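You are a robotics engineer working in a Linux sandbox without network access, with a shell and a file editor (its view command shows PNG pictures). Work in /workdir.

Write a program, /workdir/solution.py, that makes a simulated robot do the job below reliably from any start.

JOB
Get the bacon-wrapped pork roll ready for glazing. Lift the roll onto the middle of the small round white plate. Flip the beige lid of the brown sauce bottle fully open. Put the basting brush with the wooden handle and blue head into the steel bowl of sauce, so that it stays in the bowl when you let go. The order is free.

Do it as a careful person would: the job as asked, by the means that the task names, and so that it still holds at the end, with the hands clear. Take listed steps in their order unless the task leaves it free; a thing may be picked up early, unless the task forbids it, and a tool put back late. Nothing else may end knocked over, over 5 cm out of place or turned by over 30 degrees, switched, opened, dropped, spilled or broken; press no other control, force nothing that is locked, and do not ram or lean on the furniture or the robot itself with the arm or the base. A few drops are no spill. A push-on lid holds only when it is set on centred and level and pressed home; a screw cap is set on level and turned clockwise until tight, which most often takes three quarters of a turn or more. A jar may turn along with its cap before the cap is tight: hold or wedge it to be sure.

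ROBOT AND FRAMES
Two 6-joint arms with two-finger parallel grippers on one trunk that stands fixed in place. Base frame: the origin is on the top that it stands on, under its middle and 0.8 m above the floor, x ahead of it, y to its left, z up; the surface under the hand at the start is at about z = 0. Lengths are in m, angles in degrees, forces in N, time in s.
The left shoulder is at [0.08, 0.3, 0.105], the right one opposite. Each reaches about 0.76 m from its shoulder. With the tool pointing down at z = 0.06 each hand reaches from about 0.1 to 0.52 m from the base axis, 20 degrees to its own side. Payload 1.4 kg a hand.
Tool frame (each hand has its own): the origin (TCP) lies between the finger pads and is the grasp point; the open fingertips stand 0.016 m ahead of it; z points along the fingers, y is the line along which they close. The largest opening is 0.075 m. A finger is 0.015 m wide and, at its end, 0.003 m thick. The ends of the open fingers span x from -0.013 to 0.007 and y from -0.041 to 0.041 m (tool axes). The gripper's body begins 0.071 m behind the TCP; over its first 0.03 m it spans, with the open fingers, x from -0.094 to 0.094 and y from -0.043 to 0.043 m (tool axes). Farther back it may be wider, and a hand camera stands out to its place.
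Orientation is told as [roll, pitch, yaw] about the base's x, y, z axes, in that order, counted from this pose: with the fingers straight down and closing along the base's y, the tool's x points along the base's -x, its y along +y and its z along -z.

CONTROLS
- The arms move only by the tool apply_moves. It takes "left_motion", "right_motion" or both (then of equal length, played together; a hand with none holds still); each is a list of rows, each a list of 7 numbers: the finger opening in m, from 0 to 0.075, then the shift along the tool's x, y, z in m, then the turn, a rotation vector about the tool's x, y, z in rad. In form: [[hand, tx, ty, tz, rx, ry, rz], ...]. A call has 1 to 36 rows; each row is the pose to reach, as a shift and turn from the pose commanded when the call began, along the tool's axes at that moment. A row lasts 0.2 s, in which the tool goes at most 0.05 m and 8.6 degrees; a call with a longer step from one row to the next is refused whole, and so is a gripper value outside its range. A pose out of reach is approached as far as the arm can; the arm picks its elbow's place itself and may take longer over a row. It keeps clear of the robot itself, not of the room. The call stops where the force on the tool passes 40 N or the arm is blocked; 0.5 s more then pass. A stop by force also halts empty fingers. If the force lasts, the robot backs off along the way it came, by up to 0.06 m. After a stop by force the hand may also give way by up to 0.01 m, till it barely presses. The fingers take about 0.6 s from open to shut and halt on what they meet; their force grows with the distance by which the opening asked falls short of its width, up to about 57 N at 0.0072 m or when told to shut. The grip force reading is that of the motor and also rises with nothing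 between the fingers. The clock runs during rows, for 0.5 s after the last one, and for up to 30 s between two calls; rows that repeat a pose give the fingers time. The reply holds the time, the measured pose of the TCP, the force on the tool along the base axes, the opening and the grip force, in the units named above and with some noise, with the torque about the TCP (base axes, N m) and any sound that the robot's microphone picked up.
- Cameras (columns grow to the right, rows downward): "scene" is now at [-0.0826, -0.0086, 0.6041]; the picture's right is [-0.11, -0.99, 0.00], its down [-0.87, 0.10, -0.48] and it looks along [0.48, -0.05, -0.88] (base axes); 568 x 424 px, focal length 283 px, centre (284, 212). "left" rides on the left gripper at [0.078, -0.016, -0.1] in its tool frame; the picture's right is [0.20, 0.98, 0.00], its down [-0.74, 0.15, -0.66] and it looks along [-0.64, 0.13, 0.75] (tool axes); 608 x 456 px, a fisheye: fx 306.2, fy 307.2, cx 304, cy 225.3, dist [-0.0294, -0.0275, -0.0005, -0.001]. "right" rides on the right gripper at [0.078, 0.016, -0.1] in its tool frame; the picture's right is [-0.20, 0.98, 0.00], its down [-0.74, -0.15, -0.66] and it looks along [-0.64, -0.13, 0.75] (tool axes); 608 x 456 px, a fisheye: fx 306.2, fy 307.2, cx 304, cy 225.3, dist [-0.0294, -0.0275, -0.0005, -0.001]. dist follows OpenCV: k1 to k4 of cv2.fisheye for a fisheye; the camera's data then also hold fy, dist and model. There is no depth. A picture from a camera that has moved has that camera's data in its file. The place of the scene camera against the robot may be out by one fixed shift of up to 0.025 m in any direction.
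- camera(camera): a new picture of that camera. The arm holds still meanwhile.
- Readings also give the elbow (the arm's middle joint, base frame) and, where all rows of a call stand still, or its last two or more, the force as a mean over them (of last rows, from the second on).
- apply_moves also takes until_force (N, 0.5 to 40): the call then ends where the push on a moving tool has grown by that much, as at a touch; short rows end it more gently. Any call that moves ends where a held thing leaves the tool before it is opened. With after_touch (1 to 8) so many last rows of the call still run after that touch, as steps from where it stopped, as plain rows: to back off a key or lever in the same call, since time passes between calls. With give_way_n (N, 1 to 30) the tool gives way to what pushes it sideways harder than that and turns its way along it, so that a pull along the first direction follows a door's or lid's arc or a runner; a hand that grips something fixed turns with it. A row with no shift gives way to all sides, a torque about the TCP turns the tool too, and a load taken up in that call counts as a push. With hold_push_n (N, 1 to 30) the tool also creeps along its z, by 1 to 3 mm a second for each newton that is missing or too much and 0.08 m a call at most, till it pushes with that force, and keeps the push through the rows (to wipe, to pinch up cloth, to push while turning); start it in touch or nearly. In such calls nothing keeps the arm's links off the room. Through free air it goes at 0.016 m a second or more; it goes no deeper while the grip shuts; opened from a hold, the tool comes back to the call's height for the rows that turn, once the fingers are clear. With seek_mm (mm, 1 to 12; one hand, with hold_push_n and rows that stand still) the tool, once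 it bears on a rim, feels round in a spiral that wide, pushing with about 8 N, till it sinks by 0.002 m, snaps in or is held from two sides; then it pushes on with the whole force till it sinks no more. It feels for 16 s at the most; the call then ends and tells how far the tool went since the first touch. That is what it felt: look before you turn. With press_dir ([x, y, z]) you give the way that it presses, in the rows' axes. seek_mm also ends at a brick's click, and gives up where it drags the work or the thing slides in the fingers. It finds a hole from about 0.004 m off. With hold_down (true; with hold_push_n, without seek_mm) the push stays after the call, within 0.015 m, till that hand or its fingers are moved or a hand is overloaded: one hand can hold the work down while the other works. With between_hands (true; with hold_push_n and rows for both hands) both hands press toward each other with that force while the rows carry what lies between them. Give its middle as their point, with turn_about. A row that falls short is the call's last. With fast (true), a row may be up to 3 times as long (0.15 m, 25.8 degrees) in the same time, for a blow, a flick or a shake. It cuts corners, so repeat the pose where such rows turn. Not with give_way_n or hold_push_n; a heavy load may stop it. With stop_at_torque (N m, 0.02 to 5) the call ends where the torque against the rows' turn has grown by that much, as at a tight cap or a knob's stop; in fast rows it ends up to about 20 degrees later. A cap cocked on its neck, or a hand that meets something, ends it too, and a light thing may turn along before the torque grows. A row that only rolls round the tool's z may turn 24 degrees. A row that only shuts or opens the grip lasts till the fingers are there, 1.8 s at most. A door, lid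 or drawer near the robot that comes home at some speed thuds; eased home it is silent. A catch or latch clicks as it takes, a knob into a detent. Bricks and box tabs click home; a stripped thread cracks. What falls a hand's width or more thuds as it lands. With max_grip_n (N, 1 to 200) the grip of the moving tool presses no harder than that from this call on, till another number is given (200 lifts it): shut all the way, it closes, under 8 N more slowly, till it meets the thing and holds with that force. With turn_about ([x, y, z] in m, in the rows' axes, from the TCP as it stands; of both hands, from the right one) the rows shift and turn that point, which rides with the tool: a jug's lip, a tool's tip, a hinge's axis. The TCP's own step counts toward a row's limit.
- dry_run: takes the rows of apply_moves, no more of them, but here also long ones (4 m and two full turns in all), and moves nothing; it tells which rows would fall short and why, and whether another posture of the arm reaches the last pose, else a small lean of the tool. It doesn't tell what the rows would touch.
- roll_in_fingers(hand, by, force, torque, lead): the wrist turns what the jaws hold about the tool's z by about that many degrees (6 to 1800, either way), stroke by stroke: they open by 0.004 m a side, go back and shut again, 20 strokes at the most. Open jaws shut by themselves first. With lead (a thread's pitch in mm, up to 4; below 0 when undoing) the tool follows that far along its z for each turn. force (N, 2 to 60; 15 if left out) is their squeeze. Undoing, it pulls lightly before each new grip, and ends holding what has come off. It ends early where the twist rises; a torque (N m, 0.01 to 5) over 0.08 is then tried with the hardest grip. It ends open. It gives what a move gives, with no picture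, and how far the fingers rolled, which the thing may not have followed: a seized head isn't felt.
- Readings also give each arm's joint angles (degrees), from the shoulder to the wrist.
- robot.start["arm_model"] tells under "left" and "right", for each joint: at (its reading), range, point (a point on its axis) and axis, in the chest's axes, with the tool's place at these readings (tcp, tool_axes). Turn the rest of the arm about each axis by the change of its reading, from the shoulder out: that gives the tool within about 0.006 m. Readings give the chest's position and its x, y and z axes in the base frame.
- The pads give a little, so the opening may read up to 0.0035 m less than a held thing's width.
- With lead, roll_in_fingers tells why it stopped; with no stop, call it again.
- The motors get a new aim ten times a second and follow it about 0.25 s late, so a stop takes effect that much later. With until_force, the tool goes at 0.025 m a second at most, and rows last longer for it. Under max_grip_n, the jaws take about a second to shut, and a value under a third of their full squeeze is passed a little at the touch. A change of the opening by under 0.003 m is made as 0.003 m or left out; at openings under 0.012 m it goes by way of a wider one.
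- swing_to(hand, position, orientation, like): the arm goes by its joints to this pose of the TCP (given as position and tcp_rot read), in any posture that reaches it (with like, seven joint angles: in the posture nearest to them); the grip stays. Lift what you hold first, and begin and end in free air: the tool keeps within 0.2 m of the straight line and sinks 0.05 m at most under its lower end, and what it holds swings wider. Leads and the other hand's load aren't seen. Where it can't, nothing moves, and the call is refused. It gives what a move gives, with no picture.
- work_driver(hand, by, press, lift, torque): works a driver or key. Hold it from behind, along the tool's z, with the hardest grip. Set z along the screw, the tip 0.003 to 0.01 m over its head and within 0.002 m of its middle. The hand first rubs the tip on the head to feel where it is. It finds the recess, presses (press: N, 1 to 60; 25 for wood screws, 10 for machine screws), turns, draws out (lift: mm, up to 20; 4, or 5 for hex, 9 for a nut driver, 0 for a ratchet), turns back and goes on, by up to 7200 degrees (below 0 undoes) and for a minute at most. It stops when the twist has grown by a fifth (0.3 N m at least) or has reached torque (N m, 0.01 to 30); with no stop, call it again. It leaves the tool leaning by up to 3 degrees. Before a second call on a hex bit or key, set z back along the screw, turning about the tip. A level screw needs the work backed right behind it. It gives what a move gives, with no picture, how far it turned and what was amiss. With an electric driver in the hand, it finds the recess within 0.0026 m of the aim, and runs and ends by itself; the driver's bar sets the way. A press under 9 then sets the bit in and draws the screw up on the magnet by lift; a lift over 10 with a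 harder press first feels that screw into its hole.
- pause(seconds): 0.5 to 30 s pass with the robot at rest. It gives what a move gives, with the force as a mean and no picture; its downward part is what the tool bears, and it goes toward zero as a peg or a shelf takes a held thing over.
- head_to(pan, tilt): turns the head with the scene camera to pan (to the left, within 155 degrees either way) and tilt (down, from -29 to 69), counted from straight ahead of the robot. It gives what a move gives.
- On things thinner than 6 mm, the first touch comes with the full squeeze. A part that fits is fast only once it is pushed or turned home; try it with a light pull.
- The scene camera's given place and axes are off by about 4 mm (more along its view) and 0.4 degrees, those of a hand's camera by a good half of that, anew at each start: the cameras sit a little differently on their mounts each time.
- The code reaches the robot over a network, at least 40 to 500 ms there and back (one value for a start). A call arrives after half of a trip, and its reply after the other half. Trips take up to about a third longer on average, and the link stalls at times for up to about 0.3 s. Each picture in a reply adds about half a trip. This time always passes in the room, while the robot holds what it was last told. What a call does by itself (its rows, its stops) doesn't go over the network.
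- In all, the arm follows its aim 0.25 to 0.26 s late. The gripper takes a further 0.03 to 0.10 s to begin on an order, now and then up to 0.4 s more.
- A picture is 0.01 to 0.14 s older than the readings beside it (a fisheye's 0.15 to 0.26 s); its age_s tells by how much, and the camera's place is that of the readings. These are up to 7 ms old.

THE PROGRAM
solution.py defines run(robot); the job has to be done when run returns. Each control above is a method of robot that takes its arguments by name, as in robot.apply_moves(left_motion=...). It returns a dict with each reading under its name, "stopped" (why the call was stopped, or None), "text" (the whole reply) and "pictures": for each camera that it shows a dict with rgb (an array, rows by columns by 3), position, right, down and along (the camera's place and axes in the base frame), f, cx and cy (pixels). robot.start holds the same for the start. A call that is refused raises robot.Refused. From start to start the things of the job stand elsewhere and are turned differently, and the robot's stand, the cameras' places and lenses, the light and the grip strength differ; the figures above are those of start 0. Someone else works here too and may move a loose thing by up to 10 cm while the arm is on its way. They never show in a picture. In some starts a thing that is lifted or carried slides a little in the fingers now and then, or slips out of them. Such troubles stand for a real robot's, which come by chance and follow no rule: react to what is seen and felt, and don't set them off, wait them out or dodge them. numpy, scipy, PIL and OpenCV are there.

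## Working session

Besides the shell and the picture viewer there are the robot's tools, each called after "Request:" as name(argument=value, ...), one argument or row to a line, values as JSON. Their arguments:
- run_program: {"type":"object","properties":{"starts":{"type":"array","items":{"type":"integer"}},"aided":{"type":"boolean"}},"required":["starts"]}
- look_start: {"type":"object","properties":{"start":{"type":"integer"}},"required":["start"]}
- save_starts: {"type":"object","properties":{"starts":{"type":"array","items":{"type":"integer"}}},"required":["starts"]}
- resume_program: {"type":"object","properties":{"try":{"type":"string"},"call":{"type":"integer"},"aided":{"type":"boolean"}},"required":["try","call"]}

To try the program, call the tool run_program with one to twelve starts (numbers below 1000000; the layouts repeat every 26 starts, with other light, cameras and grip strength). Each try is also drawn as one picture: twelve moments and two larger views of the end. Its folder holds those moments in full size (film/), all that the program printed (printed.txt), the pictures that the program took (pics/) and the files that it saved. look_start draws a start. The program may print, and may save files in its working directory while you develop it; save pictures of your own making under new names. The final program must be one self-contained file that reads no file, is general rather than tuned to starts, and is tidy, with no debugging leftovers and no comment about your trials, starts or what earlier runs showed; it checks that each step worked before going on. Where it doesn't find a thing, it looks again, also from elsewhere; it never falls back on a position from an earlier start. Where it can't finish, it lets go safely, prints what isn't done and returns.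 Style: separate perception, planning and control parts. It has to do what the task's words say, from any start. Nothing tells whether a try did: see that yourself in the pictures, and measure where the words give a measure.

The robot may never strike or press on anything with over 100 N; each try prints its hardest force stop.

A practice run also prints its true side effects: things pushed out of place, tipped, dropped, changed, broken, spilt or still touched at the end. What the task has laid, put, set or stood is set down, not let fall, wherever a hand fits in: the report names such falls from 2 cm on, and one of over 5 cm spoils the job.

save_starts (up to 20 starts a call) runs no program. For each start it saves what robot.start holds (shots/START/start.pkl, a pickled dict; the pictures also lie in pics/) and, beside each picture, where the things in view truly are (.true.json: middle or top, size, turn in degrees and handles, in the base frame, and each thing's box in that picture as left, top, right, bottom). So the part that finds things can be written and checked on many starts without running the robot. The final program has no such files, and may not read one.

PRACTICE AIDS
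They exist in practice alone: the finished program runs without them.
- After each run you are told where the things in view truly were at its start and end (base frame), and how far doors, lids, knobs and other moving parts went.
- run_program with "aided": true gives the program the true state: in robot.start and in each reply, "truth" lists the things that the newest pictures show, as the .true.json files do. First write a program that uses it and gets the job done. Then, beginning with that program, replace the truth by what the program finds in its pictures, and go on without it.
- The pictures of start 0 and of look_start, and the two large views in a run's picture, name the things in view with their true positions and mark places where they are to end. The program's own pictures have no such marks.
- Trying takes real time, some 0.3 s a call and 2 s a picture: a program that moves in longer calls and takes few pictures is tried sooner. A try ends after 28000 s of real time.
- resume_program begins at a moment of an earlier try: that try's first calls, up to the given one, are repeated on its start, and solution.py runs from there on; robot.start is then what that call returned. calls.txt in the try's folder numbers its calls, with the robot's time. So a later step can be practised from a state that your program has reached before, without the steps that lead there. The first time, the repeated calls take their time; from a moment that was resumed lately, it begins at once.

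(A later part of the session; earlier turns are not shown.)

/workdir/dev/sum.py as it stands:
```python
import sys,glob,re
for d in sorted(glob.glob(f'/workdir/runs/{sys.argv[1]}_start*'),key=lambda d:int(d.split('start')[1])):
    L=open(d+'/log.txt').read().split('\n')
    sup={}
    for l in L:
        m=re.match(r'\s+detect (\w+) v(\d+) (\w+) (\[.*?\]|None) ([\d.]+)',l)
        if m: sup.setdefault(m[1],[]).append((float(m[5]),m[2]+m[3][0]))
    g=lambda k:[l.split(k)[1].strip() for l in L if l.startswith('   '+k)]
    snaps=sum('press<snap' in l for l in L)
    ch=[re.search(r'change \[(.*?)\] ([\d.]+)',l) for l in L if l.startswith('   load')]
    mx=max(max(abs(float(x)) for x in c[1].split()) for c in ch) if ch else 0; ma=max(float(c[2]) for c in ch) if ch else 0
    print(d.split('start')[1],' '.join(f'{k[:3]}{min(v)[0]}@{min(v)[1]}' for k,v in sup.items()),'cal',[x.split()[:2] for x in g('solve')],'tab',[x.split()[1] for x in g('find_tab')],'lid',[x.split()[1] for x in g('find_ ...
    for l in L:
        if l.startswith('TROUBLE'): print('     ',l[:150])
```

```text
truly, at the start (base frame, m): bacon-wrapped pork roll middle [0.438, 0.234, 0.043]; side plate top [0.38, -0.07, 0.006], turned -90.0 degrees; sauce flip lid middle [0.239, 0.05, 0.191], turned to -0.0 degrees (shut 0.0, open 150.0); pastry brush middle [0.251, -0.221, 0.022], turned -92.0 degrees; steel sauce bowl middle [0.44, -0.235, 0.026], turned -90.0 degrees; clear zip bag middle [0.466, 0.237, 0.02], its own corners [[0.355, 0.385, 0.02], [0.329, 0.113, 0.02], [0.578, 0.089, 0.02], [0.604, 0.361, 0.02]], 100% lying open; slab of sliced bacon middle [0.354, 0.424, 0.026]; shaker flap middle [0.539, 0.392, 0.167], turned to 62.0 degrees (shut 0.0, open 130.0); black sifter cap middle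 [0.542, 0.398, 0.145], turned -90.0 degrees; ham slice middle [0.487, -0.387, 0.003], its own corners [[0.437, -0.337, 0.003], [0.437, -0.437, 0.003], [0.537, -0.437, 0.003], [0.537, -0.337, 0.003]], 100% lying open; barbecue rub shaker middle [0.542, 0.398, 0.086], turned -90.0 degrees; pounded pork cutlet middle [0.376, -0.436, 0.007]; bacon wrapper middle [0.346, 0.448, 0.018], its own corners [[0.187, 0.49, 0.023], [0.229, 0.318, 0.0], [0.525, 0.415, 0.02], [0.382, 0.546, 0.07]], 99% lying open; white prep tray middle [0.485, -0.44, 0.008], turned -90.0 degrees; tongs middle [0.268, -0.436, 0.015], turned -90.0 degrees; bamboo cutting board middle [0.59, 0.237, 0.01], turned -92.0 degrees
truly, at the end (base frame, m): bacon-wrapped pork roll middle [0.378, -0.072, 0.029]; side plate top [0.38, -0.07, 0.006], turned -90.0 degrees; sauce flip lid middle [0.281, 0.05, 0.195], turned to 150.0 degrees (shut 0.0, open 150.0); pastry brush middle [0.439, -0.18, 0.058], turned -88.0 degrees; steel sauce bowl middle [0.44, -0.235, 0.026], turned -90.0 degrees; slab of sliced bacon middle [0.354, 0.424, 0.026]; tongs middle [0.268, -0.436, 0.015], turned -90.0 degrees; bacon wrapper middle [0.346, 0.448, 0.018], its own corners [[0.187, 0.49, 0.023], [0.229, 0.318, 0.0], [0.525, 0.415, 0.02], [0.382, 0.546, 0.07]], 99% lying open; shaker flap middle [0.539, 0.392, 0.167], turned to 62.0 degrees (shut 0.0, open 130.0); pounded pork cutlet middle [0.376, -0.436, 0.007]; black sifter cap middle [0.542, 0.398, 0.145], turned -90.0 degrees; barbecue sauce bottle middle [0.24, 0.05, 0.093], turned -91.0 degrees; clear zip bag middle [0.466, 0.237, 0.02], its own corners [[0.355, 0.385, 0.02], [0.328, 0.113, 0.02], [0.577, 0.088, 0.02], [0.604, 0.361, 0.02]], 100% lying open; barbecue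 rub shaker middle [0.542, 0.398, 0.086], turned -90.0 degrees; ham slice middle [0.487, -0.387, 0.003], its own corners [[0.437, -0.337, 0.003], [0.437, -0.437, 0.003], [0.537, -0.437, 0.003], [0.537, -0.337, 0.003]], 100% lying open; white prep tray middle [0.485, -0.44, 0.008], turned -90.0 degrees
truly, parts that move: sauce flip lid turns from 0 (shut) to 150 (open) degrees: -0 at the start, -0 to 150 on the way, 150 at the end; shaker flap turns from 0 (shut) to 130 (open) degrees: 62 at the start, 62 to 62 on the way, 62 at the end
All three steps are done.

start 81: the program ran to its end; ended at 225 s after 134 calls; force stops 0; side effects: none; picture: runs/033_start81/film.png
truly, at the start (base frame, m): bacon-wrapped pork roll middle [0.438, 0.284, 0.043]; side plate top [0.38, -0.02, 0.006], turned -90.0 degrees; sauce flip lid middle [0.239, 0.1, 0.191], turned to -0.0 degrees (shut 0.0, open 150.0); pastry brush middle [0.251, -0.171, 0.022], turned -92.0 degrees; steel sauce bowl middle [0.44, -0.185, 0.026], turned -90.0 degrees; clear zip bag middle [0.466, 0.287, 0.02], its own corners [[0.355, 0.435, 0.02], [0.329, 0.163, 0.02], [0.578, 0.139, 0.02], [0.604, 0.411, 0.02]], 100% lying open; pounded pork cutlet middle [0.376, -0.386, 0.007]; ham slice middle [0.487, -0.337, 0.003], its own corners [[0.437, -0.287, 0.003], [0.437, -0.387, 0.003], [0.537, -0.387, 0.003], [0.537, -0.287, 0.003]], 100% lying open; white prep tray middle [0.485, -0.39, 0.008], turned -90.0 degrees; tongs middle [0.268, -0.386, 0.015], turned -90.0 degrees; shaker flap middle [0.539, 0.442, 0.167], turned to 62.0 degrees (shut 0.0, open 130.0); slab of sliced bacon middle [0.354, 0.474, 0.026]; black sifter cap middle [0.542, 0.448, 0.145], turned -90.0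 degrees; barbecue rub shaker middle [0.542, 0.448, 0.086], turned -90.0 degrees; Swiss cheese slice middle [0.487, -0.445, 0.003], its own corners [[0.442, -0.4, 0.003], [0.442, -0.49, 0.003], [0.532, -0.49, 0.003], [0.532, -0.4, 0.003]], 100% lying open; bamboo cutting board middle [0.59, 0.287, 0.01], turned -92.0 degrees
truly, at the end (base frame, m): bacon-wrapped pork roll middle [0.379, -0.024, 0.029]; side plate top [0.38, -0.02, 0.006], turned -90.0 degrees; sauce flip lid middle [0.282, 0.101, 0.195], turned to 150.0 degrees (shut 0.0, open 150.0); pastry brush middle [0.441, -0.133, 0.056], turned -92.0 degrees; steel sauce bowl middle [0.44, -0.185, 0.026], turned -90.0 degrees; tongs middle [0.268, -0.386, 0.015], turned -90.0 degrees; barbecue sauce bottle middle [0.24, 0.1, 0.093], turned -90.0 degrees; pounded pork cutlet middle [0.376, -0.386, 0.007]; slab of sliced bacon middle [0.354, 0.474, 0.026]; clear zip bag middle [0.466, 0.287, 0.02], its own corners [[0.355, 0.435, 0.02], [0.328, 0.163, 0.02], [0.577, 0.138, 0.02], [0.604, 0.411, 0.02]], 100% lying open; bacon wrapper middle [0.346, 0.498, 0.018], its own corners [[0.187, 0.54, 0.023], [0.229, 0.368, 0.0], [0.525, 0.465, 0.02], [0.382, 0.596, 0.07]], 99% lying open; ham slice middle [0.487, -0.337, 0.003], its own corners [[0.437, -0.287, 0.003], [0.437, -0.387, 0.003], [0.537, -0.387, 0.003], [0.537, -0.287, 0.003]], 100% lying open; white prep tray middle [0.485, -0.39, 0.008], turned -90.0 degrees; barbecue rub shaker middle [0.542, 0.448, 0.086], turned -90.0 degrees; Swiss cheese slice middle [0.487, -0.445, 0.003], its own corners [[0.442, -0.4, 0.003], [0.442, -0.49, 0.003], [0.532, -0.49, 0.003], [0.532, -0.4, 0.003]], 100% lying open; bamboo cutting board middle [0.59, 0.287, 0.01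], turned -92.0 degrees
truly, parts that move: sauce flip lid turns from 0 (shut) to 150 (open) degrees: -0 at the start, -0 to 150 on the way, 150 at the end; shaker flap turns from 0 (shut) to 130 (open) degrees: 62 at the start, 62 to 62 on the way, 62 at the end
All three steps are done.

start 82: the program ran to its end; ended at 240 s after 124 calls; force stops 0; side effects: none; picture: runs/033_start82/film.png
truly, at the start (base frame, m): bacon-wrapped pork roll middle [0.438, 0.184, 0.043]; side plate top [0.38, -0.12, 0.006], turned -90.0 degrees; sauce flip lid middle [0.239, 0.0, 0.191], turned to -0.0 degrees (shut 0.0, open 150.0); pastry brush middle [0.251, -0.271, 0.022], turned -92.0 degrees; steel sauce bowl middle [0.44, -0.285, 0.026], turned -90.0 degrees; slab of sliced bacon middle [0.354, 0.374, 0.026]; black sifter cap middle [0.542, 0.348, 0.145], turned -90.0 degrees; barbecue rub shaker middle [0.542, 0.348, 0.086], turned -90.0 degrees; bacon wrapper middle [0.346, 0.398, 0.018], its own corners [[0.187, 0.44, 0.023], [0.229, 0.268, 0.0], [0.525, 0.365, 0.02], [0.382, 0.496, 0.07]], 99% lying open; clear zip bag middle [0.466, 0.187, 0.02], its own corners [[0.355, 0.335, 0.02], [0.329, 0.063, 0.02], [0.578, 0.039, 0.02], [0.604, 0.311, 0.02]], 100% lying open; ham slice middle [0.487, -0.437, 0.003], its own corners [[0.437, -0.387, 0.003], [0.437, -0.487, 0.003], [0.537, -0.487, 0.003], [0.537, -0.387, 0.003]], 100% lying open; side plate middle [0.38, -0.12, 0.01], turned -90.0 degrees; pounded pork cutlet middle [0.376, -0.486, 0.007]; white prep tray middle [0.485, -0.49, 0.008], turned -90.0 degrees; bamboo cutting board middle [0.59, 0.187, 0.01], turned -92.0 degrees; tongs middle [0.268, -0.486, 0.015], turned -90.0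 degrees
truly, at the end (base frame, m): bacon-wrapped pork roll middle [0.378, -0.12, 0.029]; side plate top [0.38, -0.12, 0.006], turned -90.0 degrees; sauce flip lid middle [0.281, 0.0, 0.195], turned to 150.0 degrees (shut 0.0, open 150.0); pastry brush middle [0.441, -0.23, 0.057], turned -90.0 degrees; steel sauce bowl middle [0.44, -0.285, 0.026], turned -90.0 degrees; slab of sliced bacon middle [0.354, 0.374, 0.026]; bacon wrapper middle [0.346, 0.398, 0.018], its own corners [[0.187, 0.44, 0.023], [0.229, 0.268, 0.0], [0.525, 0.365, 0.02], [0.382, 0.496, 0.07]], 99% lying open; shaker flap middle [0.539, 0.342, 0.167], turned to 62.0 degrees (shut 0.0, open 130.0); tongs middle [0.268, -0.486, 0.015], turned -90.0 degrees; black sifter cap middle [0.542, 0.348, 0.145], turned -90.0 degrees; pounded pork cutlet middle [0.376, -0.486, 0.007]; barbecue rub shaker middle [0.542, 0.348, 0.086], turned -90.0 degrees; clear zip bag middle [0.466, 0.187, 0.02], its own corners [[0.354, 0.335, 0.02], [0.329, 0.062, 0.02], [0.578, 0.039, 0.02], [0.603, 0.312, 0.02]], 100% lying open; side plate middle [0.38, -0.12, 0.01], turned -90.0 degrees; ham slice middle [0.487, -0.437, 0.003], its own corners [[0.437, -0.387, 0.003], [0.437, -0.487, 0.003], [0.537, -0.487, 0.003], [0.537, -0.387, 0.003]], 100% lying open; barbecue sauce bottle middle [0.24, 0.0, 0.093], turned -90.0 degrees
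truly, parts that move: sauce flip lid turns from 0 (shut) to 150 (open) degrees: -0 at the start, -0 to 150 on the way, 150 at the end; shaker flap turns from 0 (shut) to 130 (open) degrees: 62 at the start, 62 to 62 on the way, 62 at the end
All three steps are done.

start 83: the program ran to its end; ended at 796 s after 392 calls; force stops 0; side effects: none; picture: runs/033_start83/film.png
truly, at the start (base frame, m): bacon-wrapped pork roll middle [0.438, 0.234, 0.043]; side plate top [0.38, -0.07, 0.006], turned -90.0 degrees; sauce flip lid middle [0.239, 0.05, 0.191], turned to -0.0 degrees (shut 0.0, open 150.0); pastry brush middle [0.251, -0.221, 0.022], turned -92.0 degrees; steel sauce bowl middle [0.44, -0.235, 0.026], turned -90.0 degrees; clear zip bag middle [0.466, 0.237, 0.02], its own corners [[0.355, 0.385, 0.02], [0.329, 0.113, 0.02], [0.578, 0.089, 0.02], [0.604, 0.361, 0.02]], 100% lying open; slab of sliced bacon middle [0.354, 0.424, 0.026]; black sifter cap middle [0.542, 0.398, 0.145], turned -90.0 degrees; ham slice middle [0.487, -0.387, 0.003], its own corners [[0.437, -0.337, 0.003], [0.437, -0.437, 0.003], [0.537, -0.437, 0.003], [0.537, -0.337, 0.003]], 100% lying open; barbecue rub shaker middle [0.542, 0.398, 0.086], turned -90.0 degrees; pounded pork cutlet middle [0.376, -0.436, 0.007]; bacon wrapper middle [0.346, 0.448, 0.018], its own corners [[0.187, 0.49, 0.023], [0.229, 0.318, 0.0], [0.525, 0.415, 0.02], [0.382, 0.546, 0.07]], 99% lying open; white prep tray middle [0.485, -0.44, 0.008], turned -90.0 degrees; tongs middle [0.268, -0.436, 0.015], turned -90.0 degrees; bamboo cutting board middle [0.59, 0.237, 0.01], turned -92.0 degrees; Swiss cheese slice middle [0.487, -0.495, 0.003], its own corners [[0.442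, -0.45, 0.003], [0.442, -0.54, 0.003], [0.532, -0.54, 0.003], [0.532, -0.45, 0.003]], 100% lying open
truly, at the end (base frame, m): bacon-wrapped pork roll middle [0.382, -0.07, 0.029]; side plate top [0.38, -0.07, 0.006], turned -90.0 degrees; sauce flip lid middle [0.282, 0.05, 0.195], turned to 150.0 degrees (shut 0.0, open 150.0); pastry brush middle [0.144, -0.267, 0.005], turned -72.0 degrees; steel sauce bowl middle [0.44, -0.235, 0.026], turned -90.0 degrees; tongs middle [0.258, -0.436, 0.015], turned -85.0 degrees; slab of sliced bacon middle [0.354, 0.424, 0.026]; bacon wrapper middle [0.346, 0.448, 0.018], its own corners [[0.187, 0.49, 0.023], [0.229, 0.318, 0.0], [0.525, 0.415, 0.02], [0.382, 0.546, 0.07]], 99% lying open; shaker flap middle [0.539, 0.392, 0.167], turned to 62.0 degrees (shut 0.0, open 130.0); pounded pork cutlet middle [0.376, -0.436, 0.007]; black sifter cap middle [0.542, 0.398, 0.145], turned -90.0 degrees; barbecue sauce bottle middle [0.24, 0.05, 0.093], turned -90.0 degrees; clear zip bag middle [0.465, 0.236, 0.02], its own corners [[0.356, 0.386, 0.02], [0.327, 0.113, 0.02], [0.575, 0.087, 0.02], [0.604, 0.36, 0.02]], 100% lying open; barbecue rub shaker middle [0.542, 0.398, 0.086], turned -90.0 degrees; ham slice middle [0.487, -0.387, 0.003], its own corners [[0.437, -0.337, 0.003], [0.437, -0.437, 0.003], [0.537, -0.437, 0.003], [0.537, -0.337, 0.003]], 100% lying open; white prep tray middle [0.485, -0.44, 0.008], turned -90.0 degrees
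truly, parts that move: sauce flip lid turns from 0 (shut) to 150 (open) degrees: -0 at the start, -0 to 150 on the way, 150 at the end; shaker flap turns from 0 (shut) to 130 (open) degrees: 62 at the start, 62 to 62 on the way, 62 at the end
Brush into the bowl: the fingers did not close on the brush.
Brush into the bowl: the fingers did not close on the brush.
Brush into the bowl: the fingers did not close on the brush.
Brush into the bowl: the fingers did not close on the brush.
Brush into the bowl: the fingers did not close on the brush.
Brush into the bowl: the fingers did not close on the brush.
Brush into the bowl: the fingers did not close on the brush.
Brush into the bowl: the fingers did not close on the brush.
Brush into the bowl: the fingers did not close on the brush.
Brush into the bowl: the right arm was stopped: stopped in row 3 (right hand): the held thing left the tool; the commanded pose is now the measured one.
Brush into the bowl: the right hand does not see the brush.
Brush into the bowl: the right hand does not see the brush.
Brush into the bowl: the right hand does not see the brush.
Brush into the bowl: the right hand does not see the brush.
Brush into the bowl: the right hand does not see the brush.
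Not done: Brush into the bowl.

start 84: the program ran to its end; ended at 227 s after 129 calls; force stops 0; side effects: none; picture: runs/033_start84/film.png
truly, at the start (base frame, m): bacon-wrapped pork roll middle [0.438, 0.284, 0.043]; side plate top [0.38, -0.02, 0.006], turned -90.0 degrees; sauce flip lid middle [0.239, 0.1, 0.191], turned to -0.0 degrees (shut 0.0, open 150.0); pastry brush middle [0.251, -0.171, 0.022], turned -92.0 degrees; steel sauce bowl middle [0.44, -0.185, 0.026], turned -90.0 degrees; clear zip bag middle [0.466, 0.287, 0.02], its own corners [[0.355, 0.435, 0.02], [0.329, 0.163, 0.02], [0.578, 0.139, 0.02], [0.604, 0.411, 0.02]], 100% lying open; pounded pork cutlet middle [0.376, -0.386, 0.007]; ham slice middle [0.487, -0.337, 0.003], its own corners [[0.437, -0.287, 0.003], [0.437, -0.387, 0.003], [0.537, -0.387, 0.003], [0.537, -0.287, 0.003]], 100% lying open; white prep tray middle [0.485, -0.39, 0.008], turned -90.0 degrees; tongs middle [0.268, -0.386, 0.015], turned -90.0 degrees; shaker flap middle [0.539, 0.442, 0.167], turned to 62.0 degrees (shut 0.0, open 130.0); slab of sliced bacon middle [0.354, 0.474, 0.026]; black sifter cap middle [0.542, 0.448, 0.145], turned -90.0 degrees; barbecue rub shaker middle [0.542, 0.448, 0.086], turned -90.0 degrees; Swiss cheese slice middle [0.487, -0.445, 0.003], its own corners [[0.442, -0.4, 0.003], [0.442, -0.49, 0.003], [0.532, -0.49, 0.003], [0.532, -0.4, 0.003]], 100% lying open; bamboo cutting board middle [0.59, 0.287, 0.01], turned -92.0 degrees
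truly, at the end (base frame, m): bacon-wrapped pork roll middle [0.381, -0.025, 0.029]; side plate top [0.38, -0.02, 0.006], turned -90.0 degrees; sauce flip lid middle [0.281, 0.1, 0.195], turned to 150.0 degrees (shut 0.0, open 150.0); pastry brush middle [0.44, -0.131, 0.057], turned -90.0 degrees; steel sauce bowl middle [0.44, -0.185, 0.026], turned -90.0 degrees; tongs middle [0.268, -0.386, 0.015], turned -90.0 degrees; barbecue sauce bottle middle [0.24, 0.1, 0.093], turned -90.0 degrees; pounded pork cutlet middle [0.376, -0.386, 0.007]; slab of sliced bacon middle [0.354, 0.474, 0.026]; clear zip bag middle [0.466, 0.287, 0.02], its own corners [[0.355, 0.435, 0.02], [0.329, 0.163, 0.02], [0.577, 0.138, 0.02], [0.604, 0.411, 0.02]], 100% lying open; bacon wrapper middle [0.346, 0.498, 0.018], its own corners [[0.187, 0.54, 0.023], [0.229, 0.368, 0.0], [0.525, 0.465, 0.02], [0.382, 0.596, 0.07]], 99% lying open; black sifter cap middle [0.542, 0.448, 0.145], turned -90.0 degrees; ham slice middle [0.487, -0.337, 0.003], its own corners [[0.437, -0.287, 0.003], [0.437, -0.387, 0.003], [0.537, -0.387, 0.003], [0.537, -0.287, 0.003]], 100% lying open; white prep tray middle [0.485, -0.39, 0.008], turned -90.0 degrees; barbecue rub shaker middle [0.542, 0.448, 0.086], turned -90.0 degrees; Swiss cheese slice middle [0.487, -0.445, 0.003], its own corners [[0.442, -0.4, 0.003], [0.442, -0.49, 0.003], [0.532, -0.49, 0.003], [0.532, -0.4, 0.003]], 100% lying open
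truly, parts that move: sauce flip lid turns from 0 (shut) to 150 (open) degrees: -0 at the start, -0 to 150 on the way, 150 at the end; shaker flap turns from 0 (shut) to 130 (open) degrees: 62 at the start, 62 to 62 on the way, 62 at the end
All three steps are done.
```

```bash
cd /workdir; python dev/sum.py 033 | cut -c1-230; grep -n "" runs/033_start83/log.txt | sed -n '/verify True/,$p' | cut -c1-200 | head -90
```

```text
73 pla0.68@7l bow0.54@7l rol0.44@14r bru0.28@35s bot0.75@38r cal [['0.47', '51'], ['0.45', '117']] tab ['179.0'] lid ['2.0', '62.0', '150.0', '150.0'] snap 7 hold ['left -78 -0.22 80 2'] slide 1.5 2.1 ver ['0.0019', '0.0577']
74 pla0.78@7l bow0.47@7l rol0.81@24l bru0.14@46s bot0.68@38r cal [['0.41', '66'], ['0.42', '154']] tab ['179.0'] lid ['0.0', '30.0', '150.0', '150.0'] snap 2 hold ['left -88 -0.09 70 14'] slide 2.0 2.3 ver ['0.0069', '0.0559']
75 pla0.66@7l bow0.5@7l rol0.82@24l bru0.36@46s bot0.71@38r cal [['0.46', '63'], ['0.45', '158']] tab ['179.0'] lid ['0.0', '36.0', '152.0', '152.0'] snap 3 hold ['right 83 -0.09 -70 14'] slide 4.4 0.5 ver ['0.0026', '0.055']
76 pla0.66@7l bow0.58@7l rol0.84@24l bru0.69@46s bot0.7@7l cal [['0.42', '60'], ['0.41', '149']] tab ['180.0'] lid ['2.0', '88.0', '150.0', '150.0'] snap 8 hold ['left -75 -0.22 80 2'] slide 5.5 0.7 ver ['0.0022', '0.055']
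77 pla0.66@7l bow0.39@7l rol0.84@18l bru0.63@46s bot0.71@38r cal [['0.57', '63'], ['0.57', '151']] tab ['177.0'] lid ['2.0', '34.0', '148.0', '148.0'] snap 3 hold ['left -89 -0.09 70 14'] slide 2.2 3.0 ver ['0.0058', '0.0552']
78 pla0.62@7l bow0.54@7l rol0.6@14r bru0.75@34r bot0.7@38r cal [['0.5', '50'], ['0.5', '154']] tab ['177.0'] lid ['0.0', '84.0', '150.0', '150.0'] snap 8 hold ['left -81 -0.22 80 2'] slide 3.7 1.7 ver ['0.0017', '0.0558']
79 pla0.74@7l bow0.37@7l rol0.84@24l bru0.15@46s bot0.69@38r cal [['0.51', '62'], ['0.5', '141']] tab ['178.0'] lid ['2.0', '38.0', '148.0', '148.0'] snap 3 hold ['left -90 -0.09 70 14'] slide 2.9 4.2 ver ['0.0058', '0.0553']
80 pla0.71@7l bow0.43@7l rol0.53@26l bru0.69@48s bot0.72@40r cal [['0.39', '55'], ['0.4', '146']] tab ['178.0'] lid ['0.0', '34.0', '152.0', '152.0'] snap 3 hold ['right 82 -0.09 -70 14'] slide 3.6 4.3 ver ['0.0028', '0.0561']
81 pla0.66@7l bow0.47@7l rol0.73@14r bru0.18@37s bot0.71@39l cal [['0.48', '60'], ['0.47', '152']] tab ['179.0'] lid ['0.0', '60.0', '150.0', '150.0'] snap 7 hold ['left -78 -0.22 80 2'] slide 3.1 8.3 ver ['0.0018', '0.0543']
82 pla0.7@7l bow0.49@7l rol0.85@25l bru0.23@46s bot0.7@38r cal [['0.47', '55'], ['0.45', '143']] tab ['178.0'] lid ['2.0', '32.0', '150.0', '150.0'] snap 3 hold ['left -89 -0.09 70 14'] slide 1.3 1.3 ver ['0.0074', '0.0565']
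83 pla0.65@63l bow0.38@98l rol0.62@14r bru0.0@105r bot0.7@48r cal [['0.39', '68'], ['0.4', '159'], ['0.33', '66'], ['0.35', '162'], ['0.43', '61'], ['0.43', '140']] tab ['179.0'] lid ['0.0', '32.0', '152.0', '150.0'] snap 3 hold [
      TROUBLE the fingers did not close on the brush
      TROUBLE the fingers did not close on the brush
      TROUBLE the fingers did not close on the brush
      TROUBLE the fingers did not close on the brush
      TROUBLE the fingers did not close on the brush
      TROUBLE no hand can take the brush to the bowl
      TROUBLE the fingers did not close on the brush
      TROUBLE the fingers did not close on the brush
      TROUBLE the fingers did not close on the brush
      TROUBLE the fingers did not close on the brush
      TROUBLE no hand can take the brush to the bowl
      TROUBLE the right arm was stopped: stopped in row 3 (right hand): the held thing left the tool; the commanded pose is now the measured one
      TROUBLE the right hand does not see the brush
      TROUBLE the right hand does not see the brush
      TROUBLE the right hand does not see the brush
      TROUBLE the right hand does not see the brush
      TROUBLE the right hand does not see the brush
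84 pla0.58@15s bow0.57@7l rol0.44@14r bru0.63@46s bot0.71@38r cal [['0.53', '66'], ['0.52', '123']] tab ['179.0'] lid ['0.0', '50.0', '150.0', '150.0'] snap 8 hold ['left -78 -0.22 80 2'] slide 2.8 1.6 ver ['0.0001', '0.0555']
61:   verify True 0.0018
62:#59 l t110 cpu0.5 go<withdraw n15 aim [0.27 0.32 0.26] err [-0.8 -0.4 -1.3] F [0.9, 0.8, 0.3] w 0.0751 
63:#61 r t114 cpu0.7 go<inspect n6 aim [ 0.209 -0.205  0.105] err [-3.9  0.5  2. ] F [0.4, 0.0, 0.9] w 0.0751 
64:   detect brush v27 right [  0.2521  -0.2191   0.0227 267.5651  11.0292] 0.94
65:   observe brush True [  0.2521  -0.2191   0.0227 267.5651  11.0292]
66:   plan_grasp right (180, 80, 0, 0.033) 0.045
67:#64 r t120 cpu1.2 go<approach n17 aim [ 0.254 -0.185  0.096] err [-1.7  0.4  0.2] F [1.7, 1.5, 2.0] w 0.0449 
68:   detect brush v28 right [  0.2521  -0.2191   0.0227 267.5651  11.0292] 0.0
69:   observe brush False [  0.2521  -0.2191   0.0227 267.5651  11.0292]
70:#66 r t124 cpu0.9 go<inspect n9 aim [ 0.22  -0.282  0.093] err [-1.  -0.9  0.2] F [-0.6, -0.2, 2.1] w 0.0449 
71:   detect brush v29 right [  0.2521  -0.2191   0.0227 267.5651  11.0292] 0.0
72:   observe brush False [  0.2521  -0.2191   0.0227 267.5651  11.0292]
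73:#68 r t126 cpu0.9 go<inspect n2 aim [ 0.229 -0.264  0.109] err [-2.   1.  -0.6] F [-1.5, 0.0, -1.5] w 0.0449 
74:   detect brush v30 right [  0.2521  -0.2191   0.0227 267.5651  11.0292] 0.0
75:   observe brush False [  0.2521  -0.2191   0.0227 267.5651  11.0292]
76:#70 r t131 cpu0.9 go<inspect n11 aim [ 0.226 -0.22   0.119] err [-1.2 -0.4 -0.3] F [-0.8, -1.5, -0.4] w 0.0449 
77:   detect brush v31 right [  0.1588  -0.2707  -0.0025 289.1855   3.3791] 0.87
78:   observe brush True [  0.1574  -0.2682   0.0056 289.1855   3.3791]
79:   plan_grasp right (180, 80, -28, 0.033) 0.045
80:#73 r t143 cpu7.8 go<approach n17 aim [ 0.185 -0.234  0.074] err [-0.9  0.8  1. ] F [-0.5, -0.6, 0.9] w 0.0449 
81:   detect brush v32 right [  0.1523  -0.2681   0.0041 291.0031   3.4849] 0.98
82:   observe brush True [  0.1541  -0.2673   0.0081 290.3011   0.7604]
83:#75 r t146 cpu0.7 pick_up<carry n1 aim [ 0.174 -0.236  0.064] err [-0.2 -0.5 -1.1] F [2.4, 1.1, -0.3] w 0.0449 
84:#76 r t149 cpu0.0 feel<pick_up n10 aim [ 0.155 -0.237  0.026] err [0. 0. 0.] F [0.1, 0.1, 1.5] w 0.0449 stopped in row 11 (right hand): the force on the tool changed by as much as was asked; the co
85:#77 r t150 cpu0.0 feel<pick_up n5 aim [ 0.155 -0.237  0.026] err [0. 0. 0.] F [-0.8, -0.5, 1.3] w 0.0449 stopped in row 2 (right hand): the force on the tool changed by as much as was asked; the co
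86:#78 r t151 cpu0.0 pick_up<carry n1 aim [ 0.155 -0.237  0.027] err [ 0.4  0.5 -1.1] F [-1.0, -0.7, -0.5] w 0.0449 
87:#79 r t155 cpu0.0 shut<pick_up n1 aim [ 0.155 -0.237  0.027] err [-0.4  0.9 -1. ] F [-1.6, -1.1, 1.0] w 0.0 
88:#80 r t157 cpu0.0 open<pick_up n1 aim [ 0.155 -0.237  0.027] err [-0.   0.4 -1. ] F [0.3, 1.4, -0.1] w 0.0455 
89:TROUBLE the fingers did not close on the brush
90:#81 r t159 cpu0.0 back_out<withdraw n5 aim [ 0.184 -0.236  0.08 ] err [-0.6  1.4 -1. ] F [-2.0, 0.4, -0.2] w 0.0455 
91:#82 r t163 cpu0.1 go<withdraw n17 aim [ 0.27 -0.32  0.26] err [-1.6 -0.7 -1.8] F [0.2, -0.1, -0.9] w 0.0455 
92:#84 r t166 cpu0.6 go<inspect n6 aim [ 0.22  -0.244  0.148] err [ 2.6 -2.7  1.2] F [0.9, -0.1, 1.3] w 0.0455 
93:   detect brush v34 right [  0.1571  -0.2701  -0.007  289.3126   6.0458] 1.0
94:   observe brush True [  0.1547  -0.2674   0.0095 289.6693   0.168 ]
95:   plan_grasp right (180, 80, -28, 0.08) 0.045
96:#87 r t178 cpu7.8 go<approach n13 aim [ 0.167 -0.192  0.079] err [ 1.7  0.4 -0.4] F [-1.0, -0.2, 0.7] w 0.0455 
97:   detect brush v35 right [  0.1559  -0.2717   0.01   291.6512   5.0412] 0.95
98:   observe brush True [  0.1548  -0.2675   0.0098 289.8222  -0.2441]
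99:#89 r t180 cpu0.6 pick_up<carry n1 aim [ 0.16  -0.193  0.067] err [ 0.1 -1.1  0.4] F [2.2, 0.5, 0.9] w 0.0455 
100:#90 r t183 cpu0.0 feel<pick_up n10 aim [ 0.137 -0.192  0.027] err [-0.2  0.9  0.3] F [0.1, -0.7, 0.8] w 0.0455 
101:#91 r t184 cpu0.0 feel<pick_up n5 aim [ 0.136 -0.192  0.026] err [0. 0. 0.] F [-1.5, -1.5, 0.8] w 0.0455 stopped in row 2 (right hand): the force on the tool changed by as much as was asked; the c
102:#92 r t186 cpu0.0 pick_up<carry n1 aim [ 0.136 -0.192  0.028] err [ 0.7  0.5 -1. ] F [-0.9, -0.7, -0.2] w 0.0455 
103:#93 r t189 cpu0.0 shut<pick_up n1 aim [ 0.136 -0.192  0.028] err [ 0.9  0.3 -1.1] F [-0.1, 0.3, 0.2] w 0.0 
104:#94 r t191 cpu0.0 open<pick_up n1 aim [ 0.136 -0.192  0.028] err [ 0.9  0.3 -1.1] F [0.1, -0.1, -0.6] w 0.0447 
105:TROUBLE the fingers did not close on the brush
106:#95 r t193 cpu0.0 back_out<withdraw n5 aim [ 0.166 -0.192  0.08 ] err [-0.5  1.5 -2. ] F [-2.4, -0.6, -0.9] w 0.0447 
107:#96 r t198 cpu0.1 go<withdraw n16 aim [ 0.27 -0.32  0.26] err [-0.7 -0.7 -1.3] F [0.0, 0.0, -2.3] w 0.0447 
108:#98 r t200 cpu0.6 go<inspect n5 aim [ 0.187 -0.232  0.145] err [ 1.7 -0.4  0.7] F [0.7, 0.2, 2.4] w 0.0447 
109:   detect brush v37 right [  0.1551  -0.2667   0.009  289.4644  -0.0179] 0.98
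110:   observe brush True [  0.1546  -0.2664   0.0105 289.6384  -0.4229]
111:   plan_grasp right (180, 70, -28, 0.08) 0.045
112:#102 r t215 cpu9.1 go<approach n19 aim [ 0.17  -0.205  0.077] err [1.7 1.9 0.1] F [-0.6, 0.5, 0.7] w 0.0447 
113:   detect brush v38 right [  0.1548  -0.2705   0.0087 291.0758   4.211 ] 0.97
114:   observe brush True [  0.1544  -0.266    0.0106 289.5716  -0.0888]
115:#104 r t217 cpu0.7 pick_up<carry n2 aim [ 0.162 -0.202  0.065] err [ 0.2 -1.1  0.1] F [0.3, -1.2, 0.7] w 0.0447 
116:#105 r t220 cpu0.0 feel<pick_up n10 aim [ 0.138 -0.194  0.027] err [ 0.3 -1.6 -0. ] F [0.3, -0.8, 1.9] w 0.0447 
117:#106 r t222 cpu0.0 feel<pick_up n5 aim [ 0.138 -0.196  0.026] err [0. 0. 0.] F [-1.7, -1.8, 1.6] w 0.0447 stopped in row 2 (right hand): the force on the tool changed by as much as was asked; the 
118:#107 r t223 cpu0.0 pick_up<carry n1 aim [ 0.138 -0.196  0.028] err [ 0.4  1.1 -0.6] F [-0.6, -1.6, -1.3] w 0.0447 
119:#108 r t227 cpu0.0 shut<pick_up n1 aim [ 0.138 -0.196  0.028] err [-0.4  1.  -0.3] F [0.5, 0.0, 0.1] w 0.0 
120:#109 r t229 cpu0.0 open<pick_up n1 aim [ 0.138 -0.196  0.028] err [-0.3  0.9 -0.3] F [-0.3, 0.1, 0.5] w 0.0447 
121:TROUBLE the fingers did not close on the brush
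122:#110 r t230 cpu0.0 back_out<withdraw n5 aim [ 0.17  -0.207  0.078] err [-0.6  3.6 -0.1] F [-2.6, -0.4, -0.7] w 0.0447 
123:#111 r t235 cpu0.1 go<withdraw n16 aim [ 0.27 -0.32  0.26] err [-0.1  0.6  0.8] F [0.4, 0.5, 1.7] w 0.0447 
124:#113 r t238 cpu0.6 go<inspect n6 aim [ 0.192 -0.265  0.146] err [-1.5 -1.8  2.2] F [0.0, 0.8, 1.3] w 0.0447 
125:   detect brush v40 right [  0.1548  -0.2674   0.0064 289.8744   0.9956] 0.57
126:   observe brush True [  0.1548  -0.2674   0.0064 289.8744   0.9956]
127:   plan_grasp right (180, 80, -28, 0.057) 0.045
128:#116 r t250 cpu8.8 go<approach n11 aim [ 0.175 -0.213  0.075] err [ 2.5  0.3 -2.3] F [-1.2, -2.3, -1.0] w 0.0447 
129:   detect brush v41 right [  0.1543  -0.2702   0.0077 291.4641   4.3389] 0.98
130:   observe brush True [  0.1543  -0.2702   0.0077 291.4641   4.3389]
131:#118 r t252 cpu0.7 pick_up<carry n2 aim [ 0.164 -0.213  0.061] err [-0.3  1.1 -0. ] F [0.8, 0.6, 0.4] w 0.0447 
132:#119 r t256 cpu0.0 feel<pick_up n10 aim [ 0.145 -0.216  0.026] err [0. 0. 0.] F [-1.3, -1.6, 1.0] w 0.0447 stopped in row 11 (right hand): the force on the tool changed by as much as was asked; th
133:#120 r t257 cpu0.0 feel<pick_up n6 aim [ 0.145 -0.217  0.026] err [0. 0. 0.] F [-1.5, -0.2, 0.5] w 0.0447 stopped in row 2 (right hand): the force on the tool changed by as much as was asked; the 
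134:#121 r t258 cpu0.0 pick_up<carry n1 aim [ 0.145 -0.217  0.027] err [ 0.3 -0.  -1.1] F [-0.6, 0.4, 0.2] w 0.0447 
135:#122 r t262 cpu0.0 shut<pick_up n1 aim [ 0.145 -0.217  0.027] err [-0.   0.5 -0.8] F [0.1, 0.4, 0.1] w 0.0 
136:#123 r t264 cpu0.0 open<pick_up n1 aim [ 0.145 -0.217  0.027] err [-0.   0.5 -0.8] F [-0.8, 0.0, 0.1] w 0.0452 
137:TROUBLE the fingers did not close on the brush
138:#124 r t266 cpu0.0 back_out<withdraw n5 aim [ 0.173 -0.212  0.08 ] err [-1.   2.3 -1.2] F [-3.1, -1.2, -1.0] w 0.0452 
139:#125 r t270 cpu0.1 go<withdraw n17 aim [ 0.27 -0.32  0.26] err [ 0.7  1.6 -1.5] F [-2.2, 0.0, -2.7] w 0.0452 
140:#127 r t273 cpu0.6 go<inspect n6 aim [ 0.221 -0.249  0.148] err [ 1.6 -1.9 -0.3] F [1.2, 0.4, 1.9] w 0.0452 
141:   detect brush v43 right [  0.1572  -0.2695  -0.007  289.3965   5.7898] 0.98
142:   observe brush True [  0.1546  -0.2667   0.0103 289.7871  -0.1174]
143:   plan_grasp right (180, 80, -28, 0.08) 0.045
144:#130 r t286 cpu8.9 go<approach n13 aim [ 0.167 -0.192  0.08 ] err [1.9 0.1 1.3] F [-0.6, -0.4, 1.2] w 0.0452 
145:   detect brush v44 right [  0.155   -0.2709   0.0088 291.7616   5.323 ] 0.97
146:   observe brush True [  0.1547  -0.2668   0.0102 289.8693  -0.2908]
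147:#132 r t288 cpu0.7 pick_up<carry n2 aim [ 0.16  -0.192  0.067] err [-0.2 -0.4  0.5] F [0.3, -0.2, 0.8] w 0.0452 
148:#133 r t291 cpu0.0 feel<pick_up n10 aim [ 0.137 -0.192  0.027] err [-0.1 -0.7  1. ] F [0.7, 0.3, 1.0] w 0.0452 
149:#134 r t293 cpu0.0 feel<pick_up n5 aim [ 0.136 -0.193  0.026] err [0. 0. 0.] F [-1.3, -0.7, 1.2] w 0.0452 stopped in row 3 (right hand): the force on the tool changed by as much as was asked; the 
150:#135 r t294 cpu0.0 pick_up<carry n1 aim [ 0.136 -0.193  0.028] err [ 0.4  1.4 -0.4] F [-1.7, -0.7, -0.6] w 0.0452 
```

View /workdir/runs/033_start83/film.png

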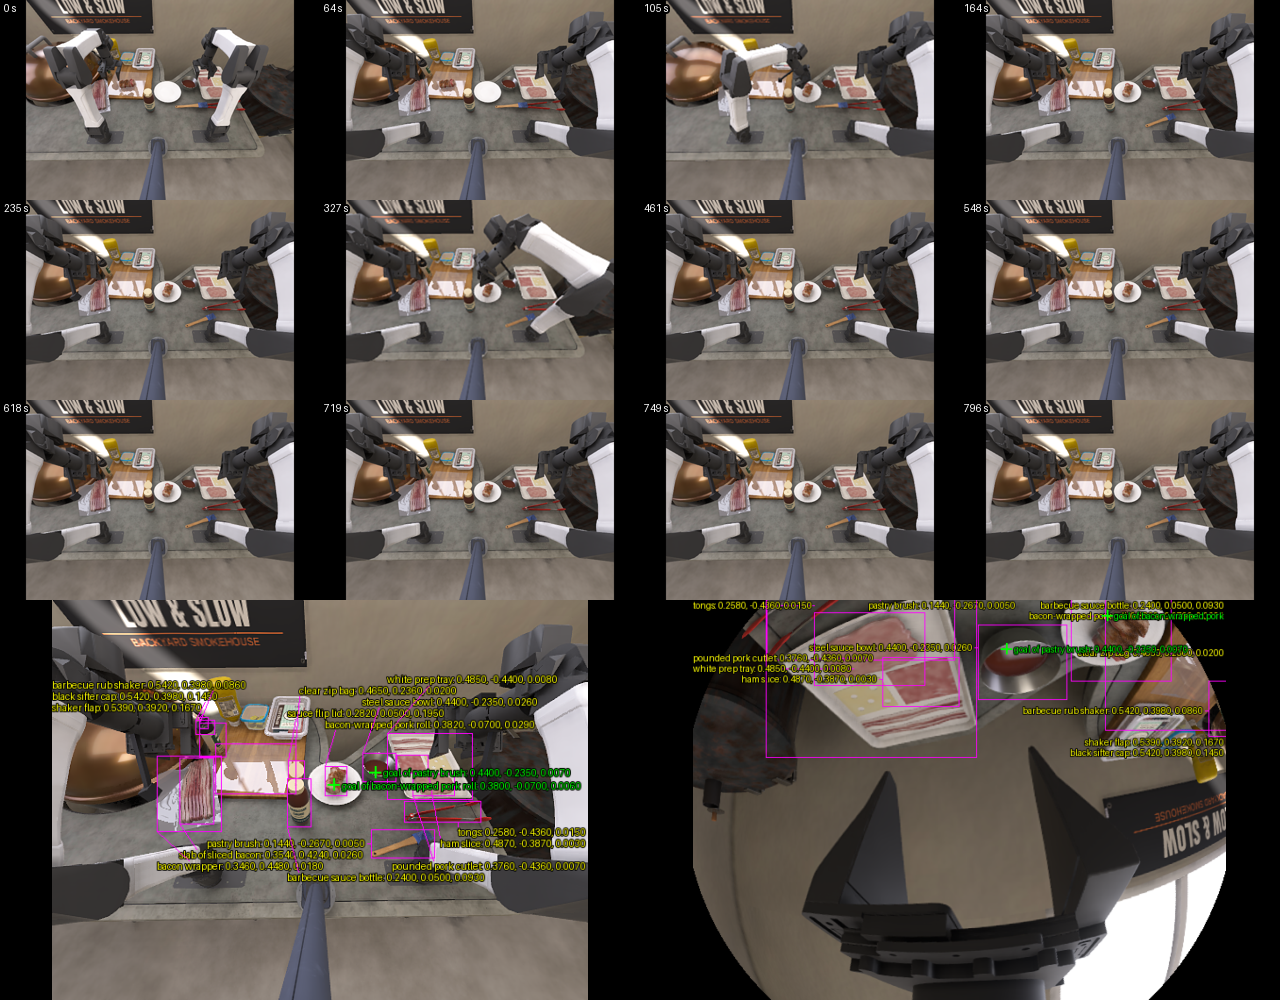

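```bash
cd /workdir; grep -n "" runs/033_start83/log.txt | sed -n '150,$p' | grep -E "plan_grasp|TROUBLE|shut<pick|feel<pick|load|plan_drop|detect brush v(8|9|1[0-9])[0-9]|lift|pick_up<carry n3" | cut -c1-175 | head -120
```

```text
151:#136 r t298 cpu0.0 shut<pick_up n1 aim [ 0.136 -0.193  0.028] err [-0.5  1.3  0.1] F [-0.4, 0.2, 0.0] w 0.0009 
153:TROUBLE the fingers did not close on the brush
239:TROUBLE no hand can take the brush to the bowl
243:   plan_grasp right (0, 105, -14, -0.028) 0.045
248:#239 r t495 cpu0.0 feel<pick_up n10 aim [ 0.169 -0.296  0.029] err [-0.8 -0.7  0.6] F [0.5, -0.7, 0.3] w 0.0449 
249:#240 r t496 cpu0.0 feel<pick_up n5 aim [ 0.165 -0.294  0.021] err [0. 0. 0.] F [-1.9, -1.3, 2.7] w 0.0449 stopped in row 4 (right hand): the force on the tool changed by a
251:#242 r t503 cpu0.0 shut<pick_up n1 aim [ 0.165 -0.294  0.023] err [2.2 2.7 1.8] F [2.3, -1.6, 3.2] w 0.0003 
253:TROUBLE the fingers did not close on the brush
262:   plan_grasp right (180, 80, -28, 0.08) 0.045
264:   detect brush v80 right [  0.1469  -0.272    0.0078 291.0223   5.5903] 0.97
267:#255 r t533 cpu0.0 feel<pick_up n10 aim [ 0.131 -0.192  0.028] err [ 0.8 -1.3 -0. ] F [-0.2, 0.4, 0.9] w 0.0452 
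268:#256 r t535 cpu0.0 feel<pick_up n5 aim [ 0.13  -0.193  0.025] err [0. 0. 0.] F [-0.8, -0.8, 2.0] w 0.0452 stopped in row 3 (right hand): the force on the tool changed by a
270:#258 r t540 cpu0.0 shut<pick_up n1 aim [ 0.13  -0.193  0.026] err [0.2 1.5 0.1] F [-0.7, 0.4, -0.2] w 0.0 
272:TROUBLE the fingers did not close on the brush
276:   detect brush v82 right [  0.1488  -0.2678   0.0071 288.3341   0.2912] 0.98
278:   plan_grasp right (180, 80, -28, 0.08) 0.045
280:   detect brush v83 right [  0.1473  -0.2738   0.0079 290.2818   4.6407] 0.97
283:#269 r t568 cpu0.0 feel<pick_up n10 aim [ 0.131 -0.189  0.03 ] err [-0.4 -2.1  0.7] F [1.5, 0.4, 1.1] w 0.0455 
284:#270 r t570 cpu0.0 feel<pick_up n5 aim [ 0.127 -0.191  0.025] err [0. 0. 0.] F [-1.6, -1.7, 0.3] w 0.0455 stopped in row 4 (right hand): the force on the tool changed by a
286:#272 r t574 cpu0.0 shut<pick_up n1 aim [ 0.127 -0.191  0.027] err [ 0.7  1.1 -1. ] F [-0.3, 0.3, -0.2] w 0.0 
288:TROUBLE the fingers did not close on the brush
292:   detect brush v85 right [  0.1484  -0.2679   0.0068 288.6355  -0.0044] 0.98
294:   plan_grasp right (180, 70, -28, 0.08) 0.045
296:   detect brush v86 right [  0.1469  -0.2717   0.0084 290.2539   4.3294] 0.97
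299:#284 r t603 cpu0.0 feel<pick_up n10 aim [ 0.131 -0.193  0.029] err [ 2.2 -0.6 -0.1] F [-0.2, 0.2, 0.3] w 0.0447 
300:#285 r t605 cpu0.0 feel<pick_up n5 aim [ 0.13  -0.193  0.026] err [0. 0. 0.] F [-2.4, -0.9, 1.0] w 0.0444 stopped in row 3 (right hand): the force on the tool changed by a
302:#287 r t610 cpu0.0 shut<pick_up n1 aim [ 0.13  -0.193  0.027] err [ 0.4  1.9 -0.5] F [0.0, -0.5, 0.9] w 0.0 
304:TROUBLE the fingers did not close on the brush
308:   detect brush v88 right [  0.1487  -0.268    0.0056 288.5991  -0.5057] 1.0
310:TROUBLE no hand can take the brush to the bowl
312:   detect brush v89 right [  0.1485  -0.2672   0.0075 288.3899   0.2731] 1.0
314:   plan_grasp right (0, 105, -14, -0.008) 0.03
316:   detect brush v90 right [  0.1458  -0.2685   0.0039 288.7248   0.3883] 1.0
319:#301 r t645 cpu0.0 feel<pick_up n10 aim [ 0.156 -0.277  0.028] err [-0.4 -0.4  0.3] F [1.8, -0.9, -0.1] w 0.0302 
320:#302 r t646 cpu0.0 feel<pick_up n5 aim [ 0.152 -0.276  0.02 ] err [0. 0. 0.] F [-1.2, -1.6, 1.8] w 0.0302 stopped in row 4 (right hand): the force on the tool changed by a
322:#304 r t650 cpu0.0 shut<pick_up n1 aim [ 0.152 -0.276  0.021] err [0.9 0.2 0.2] F [0.4, -0.6, 4.2] w 0.0186 
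323:#305 r t652 cpu0.0 pick_up<carry n3 aim [ 0.154 -0.274  0.046] err [0. 0. 0.] F [-2.0, -0.3, -1.5] w 0.0 stopped in row 3 (right hand): the held thing left the tool; the c
324:TROUBLE the right arm was stopped: stopped in row 3 (right hand): the held thing left the tool; the commanded pose is now the measured one
335:   detect brush v98 left [  0.1414  -0.2849  -0.0018 289.2723   1.4788] 0.42
336:   detect brush v105 right [  0.148   -0.2649   0.0348 -71.6812  -0.7793] 0.0
346:   detect brush v98 left [  0.1409  -0.2861  -0.0024 289.1804   1.5465] 0.42
347:   detect brush v105 right [  0.148   -0.2649   0.0348 -71.6812  -0.7793] 0.0
353:   detect brush v106 scene [  0.1481  -0.2695  -0.0032 288.8129  -1.6647] 0.95
358:   detect brush v109 right [  0.148   -0.2649   0.0348 -71.6812  -0.7793] 0.0
361:   detect brush v110 right [  0.148   -0.2649   0.0348 -71.6812  -0.7793] 0.0
364:   detect brush v111 right [  0.148   -0.2649   0.0348 -71.6812  -0.7793] 0.0
367:   detect brush v112 right [  0.148   -0.2649   0.0348 -71.6812  -0.7793] 0.0
369:TROUBLE the right hand does not see the brush
372:   detect brush v114 right [  0.14    -0.2701   0.0207 -70.1298  -3.4413] 0.36
375:   detect brush v115 right [  0.148   -0.2649   0.0348 -71.6812  -0.7793] 0.0
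378:   detect brush v116 right [  0.148   -0.2649   0.0348 -71.6812  -0.7793] 0.0
381:   detect brush v117 right [  0.148   -0.2649   0.0348 -71.6812  -0.7793] 0.0
383:TROUBLE the right hand does not see the brush
385:   detect brush v118 scene [  0.1476  -0.2655   0.0088 288.3262  -0.58  ] 1.0
387:   detect brush v119 right [  0.14    -0.2701   0.0222 -70.3477  -4.2995] 0.36
390:   detect brush v120 right [  0.1392  -0.2706   0.0234 -69.319   -5.3626] 0.36
393:   detect brush v121 right [  0.148   -0.2649   0.0348 -71.6812  -0.7793] 0.0
396:   detect brush v122 right [  0.148   -0.2649   0.0348 -71.6812  -0.7793] 0.0
398:TROUBLE the right hand does not see the brush
400:   detect brush v123 scene [  0.1474  -0.2652   0.0092 288.2943  -0.6385] 1.0
402:   detect brush v124 right [  0.148   -0.2649   0.0348 -71.6812  -0.7793] 0.0
405:   detect brush v125 right [  0.1391  -0.2704   0.0229 -69.2269  -5.1158] 0.36
408:   detect brush v126 right [  0.148   -0.2649   0.0348 -71.6812  -0.7793] 0.0
411:   detect brush v127 right [  0.1383  -0.2704   0.0257 -69.2658  -5.6338] 0.36
413:TROUBLE the right hand does not see the brush
415:   detect brush v128 scene [  0.1481  -0.2659   0.0075 288.188   -0.1043] 1.0
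417:   detect brush v129 right [  0.1382  -0.2706   0.0264 -69.3815  -6.2973] 0.36
420:   detect brush v130 right [  0.1387  -0.2701   0.024  -69.3747  -5.3432] 0.36
423:   detect brush v131 right [  0.148   -0.2649   0.0348 -71.6812  -0.7793] 0.0
426:   detect brush v132 right [  0.148   -0.2649   0.0348 -71.6812  -0.7793] 0.0
428:TROUBLE the right hand does not see the brush
430:   detect brush v133 scene [  0.1468  -0.2646   0.0111 288.3875  -1.2183] 1.0
```

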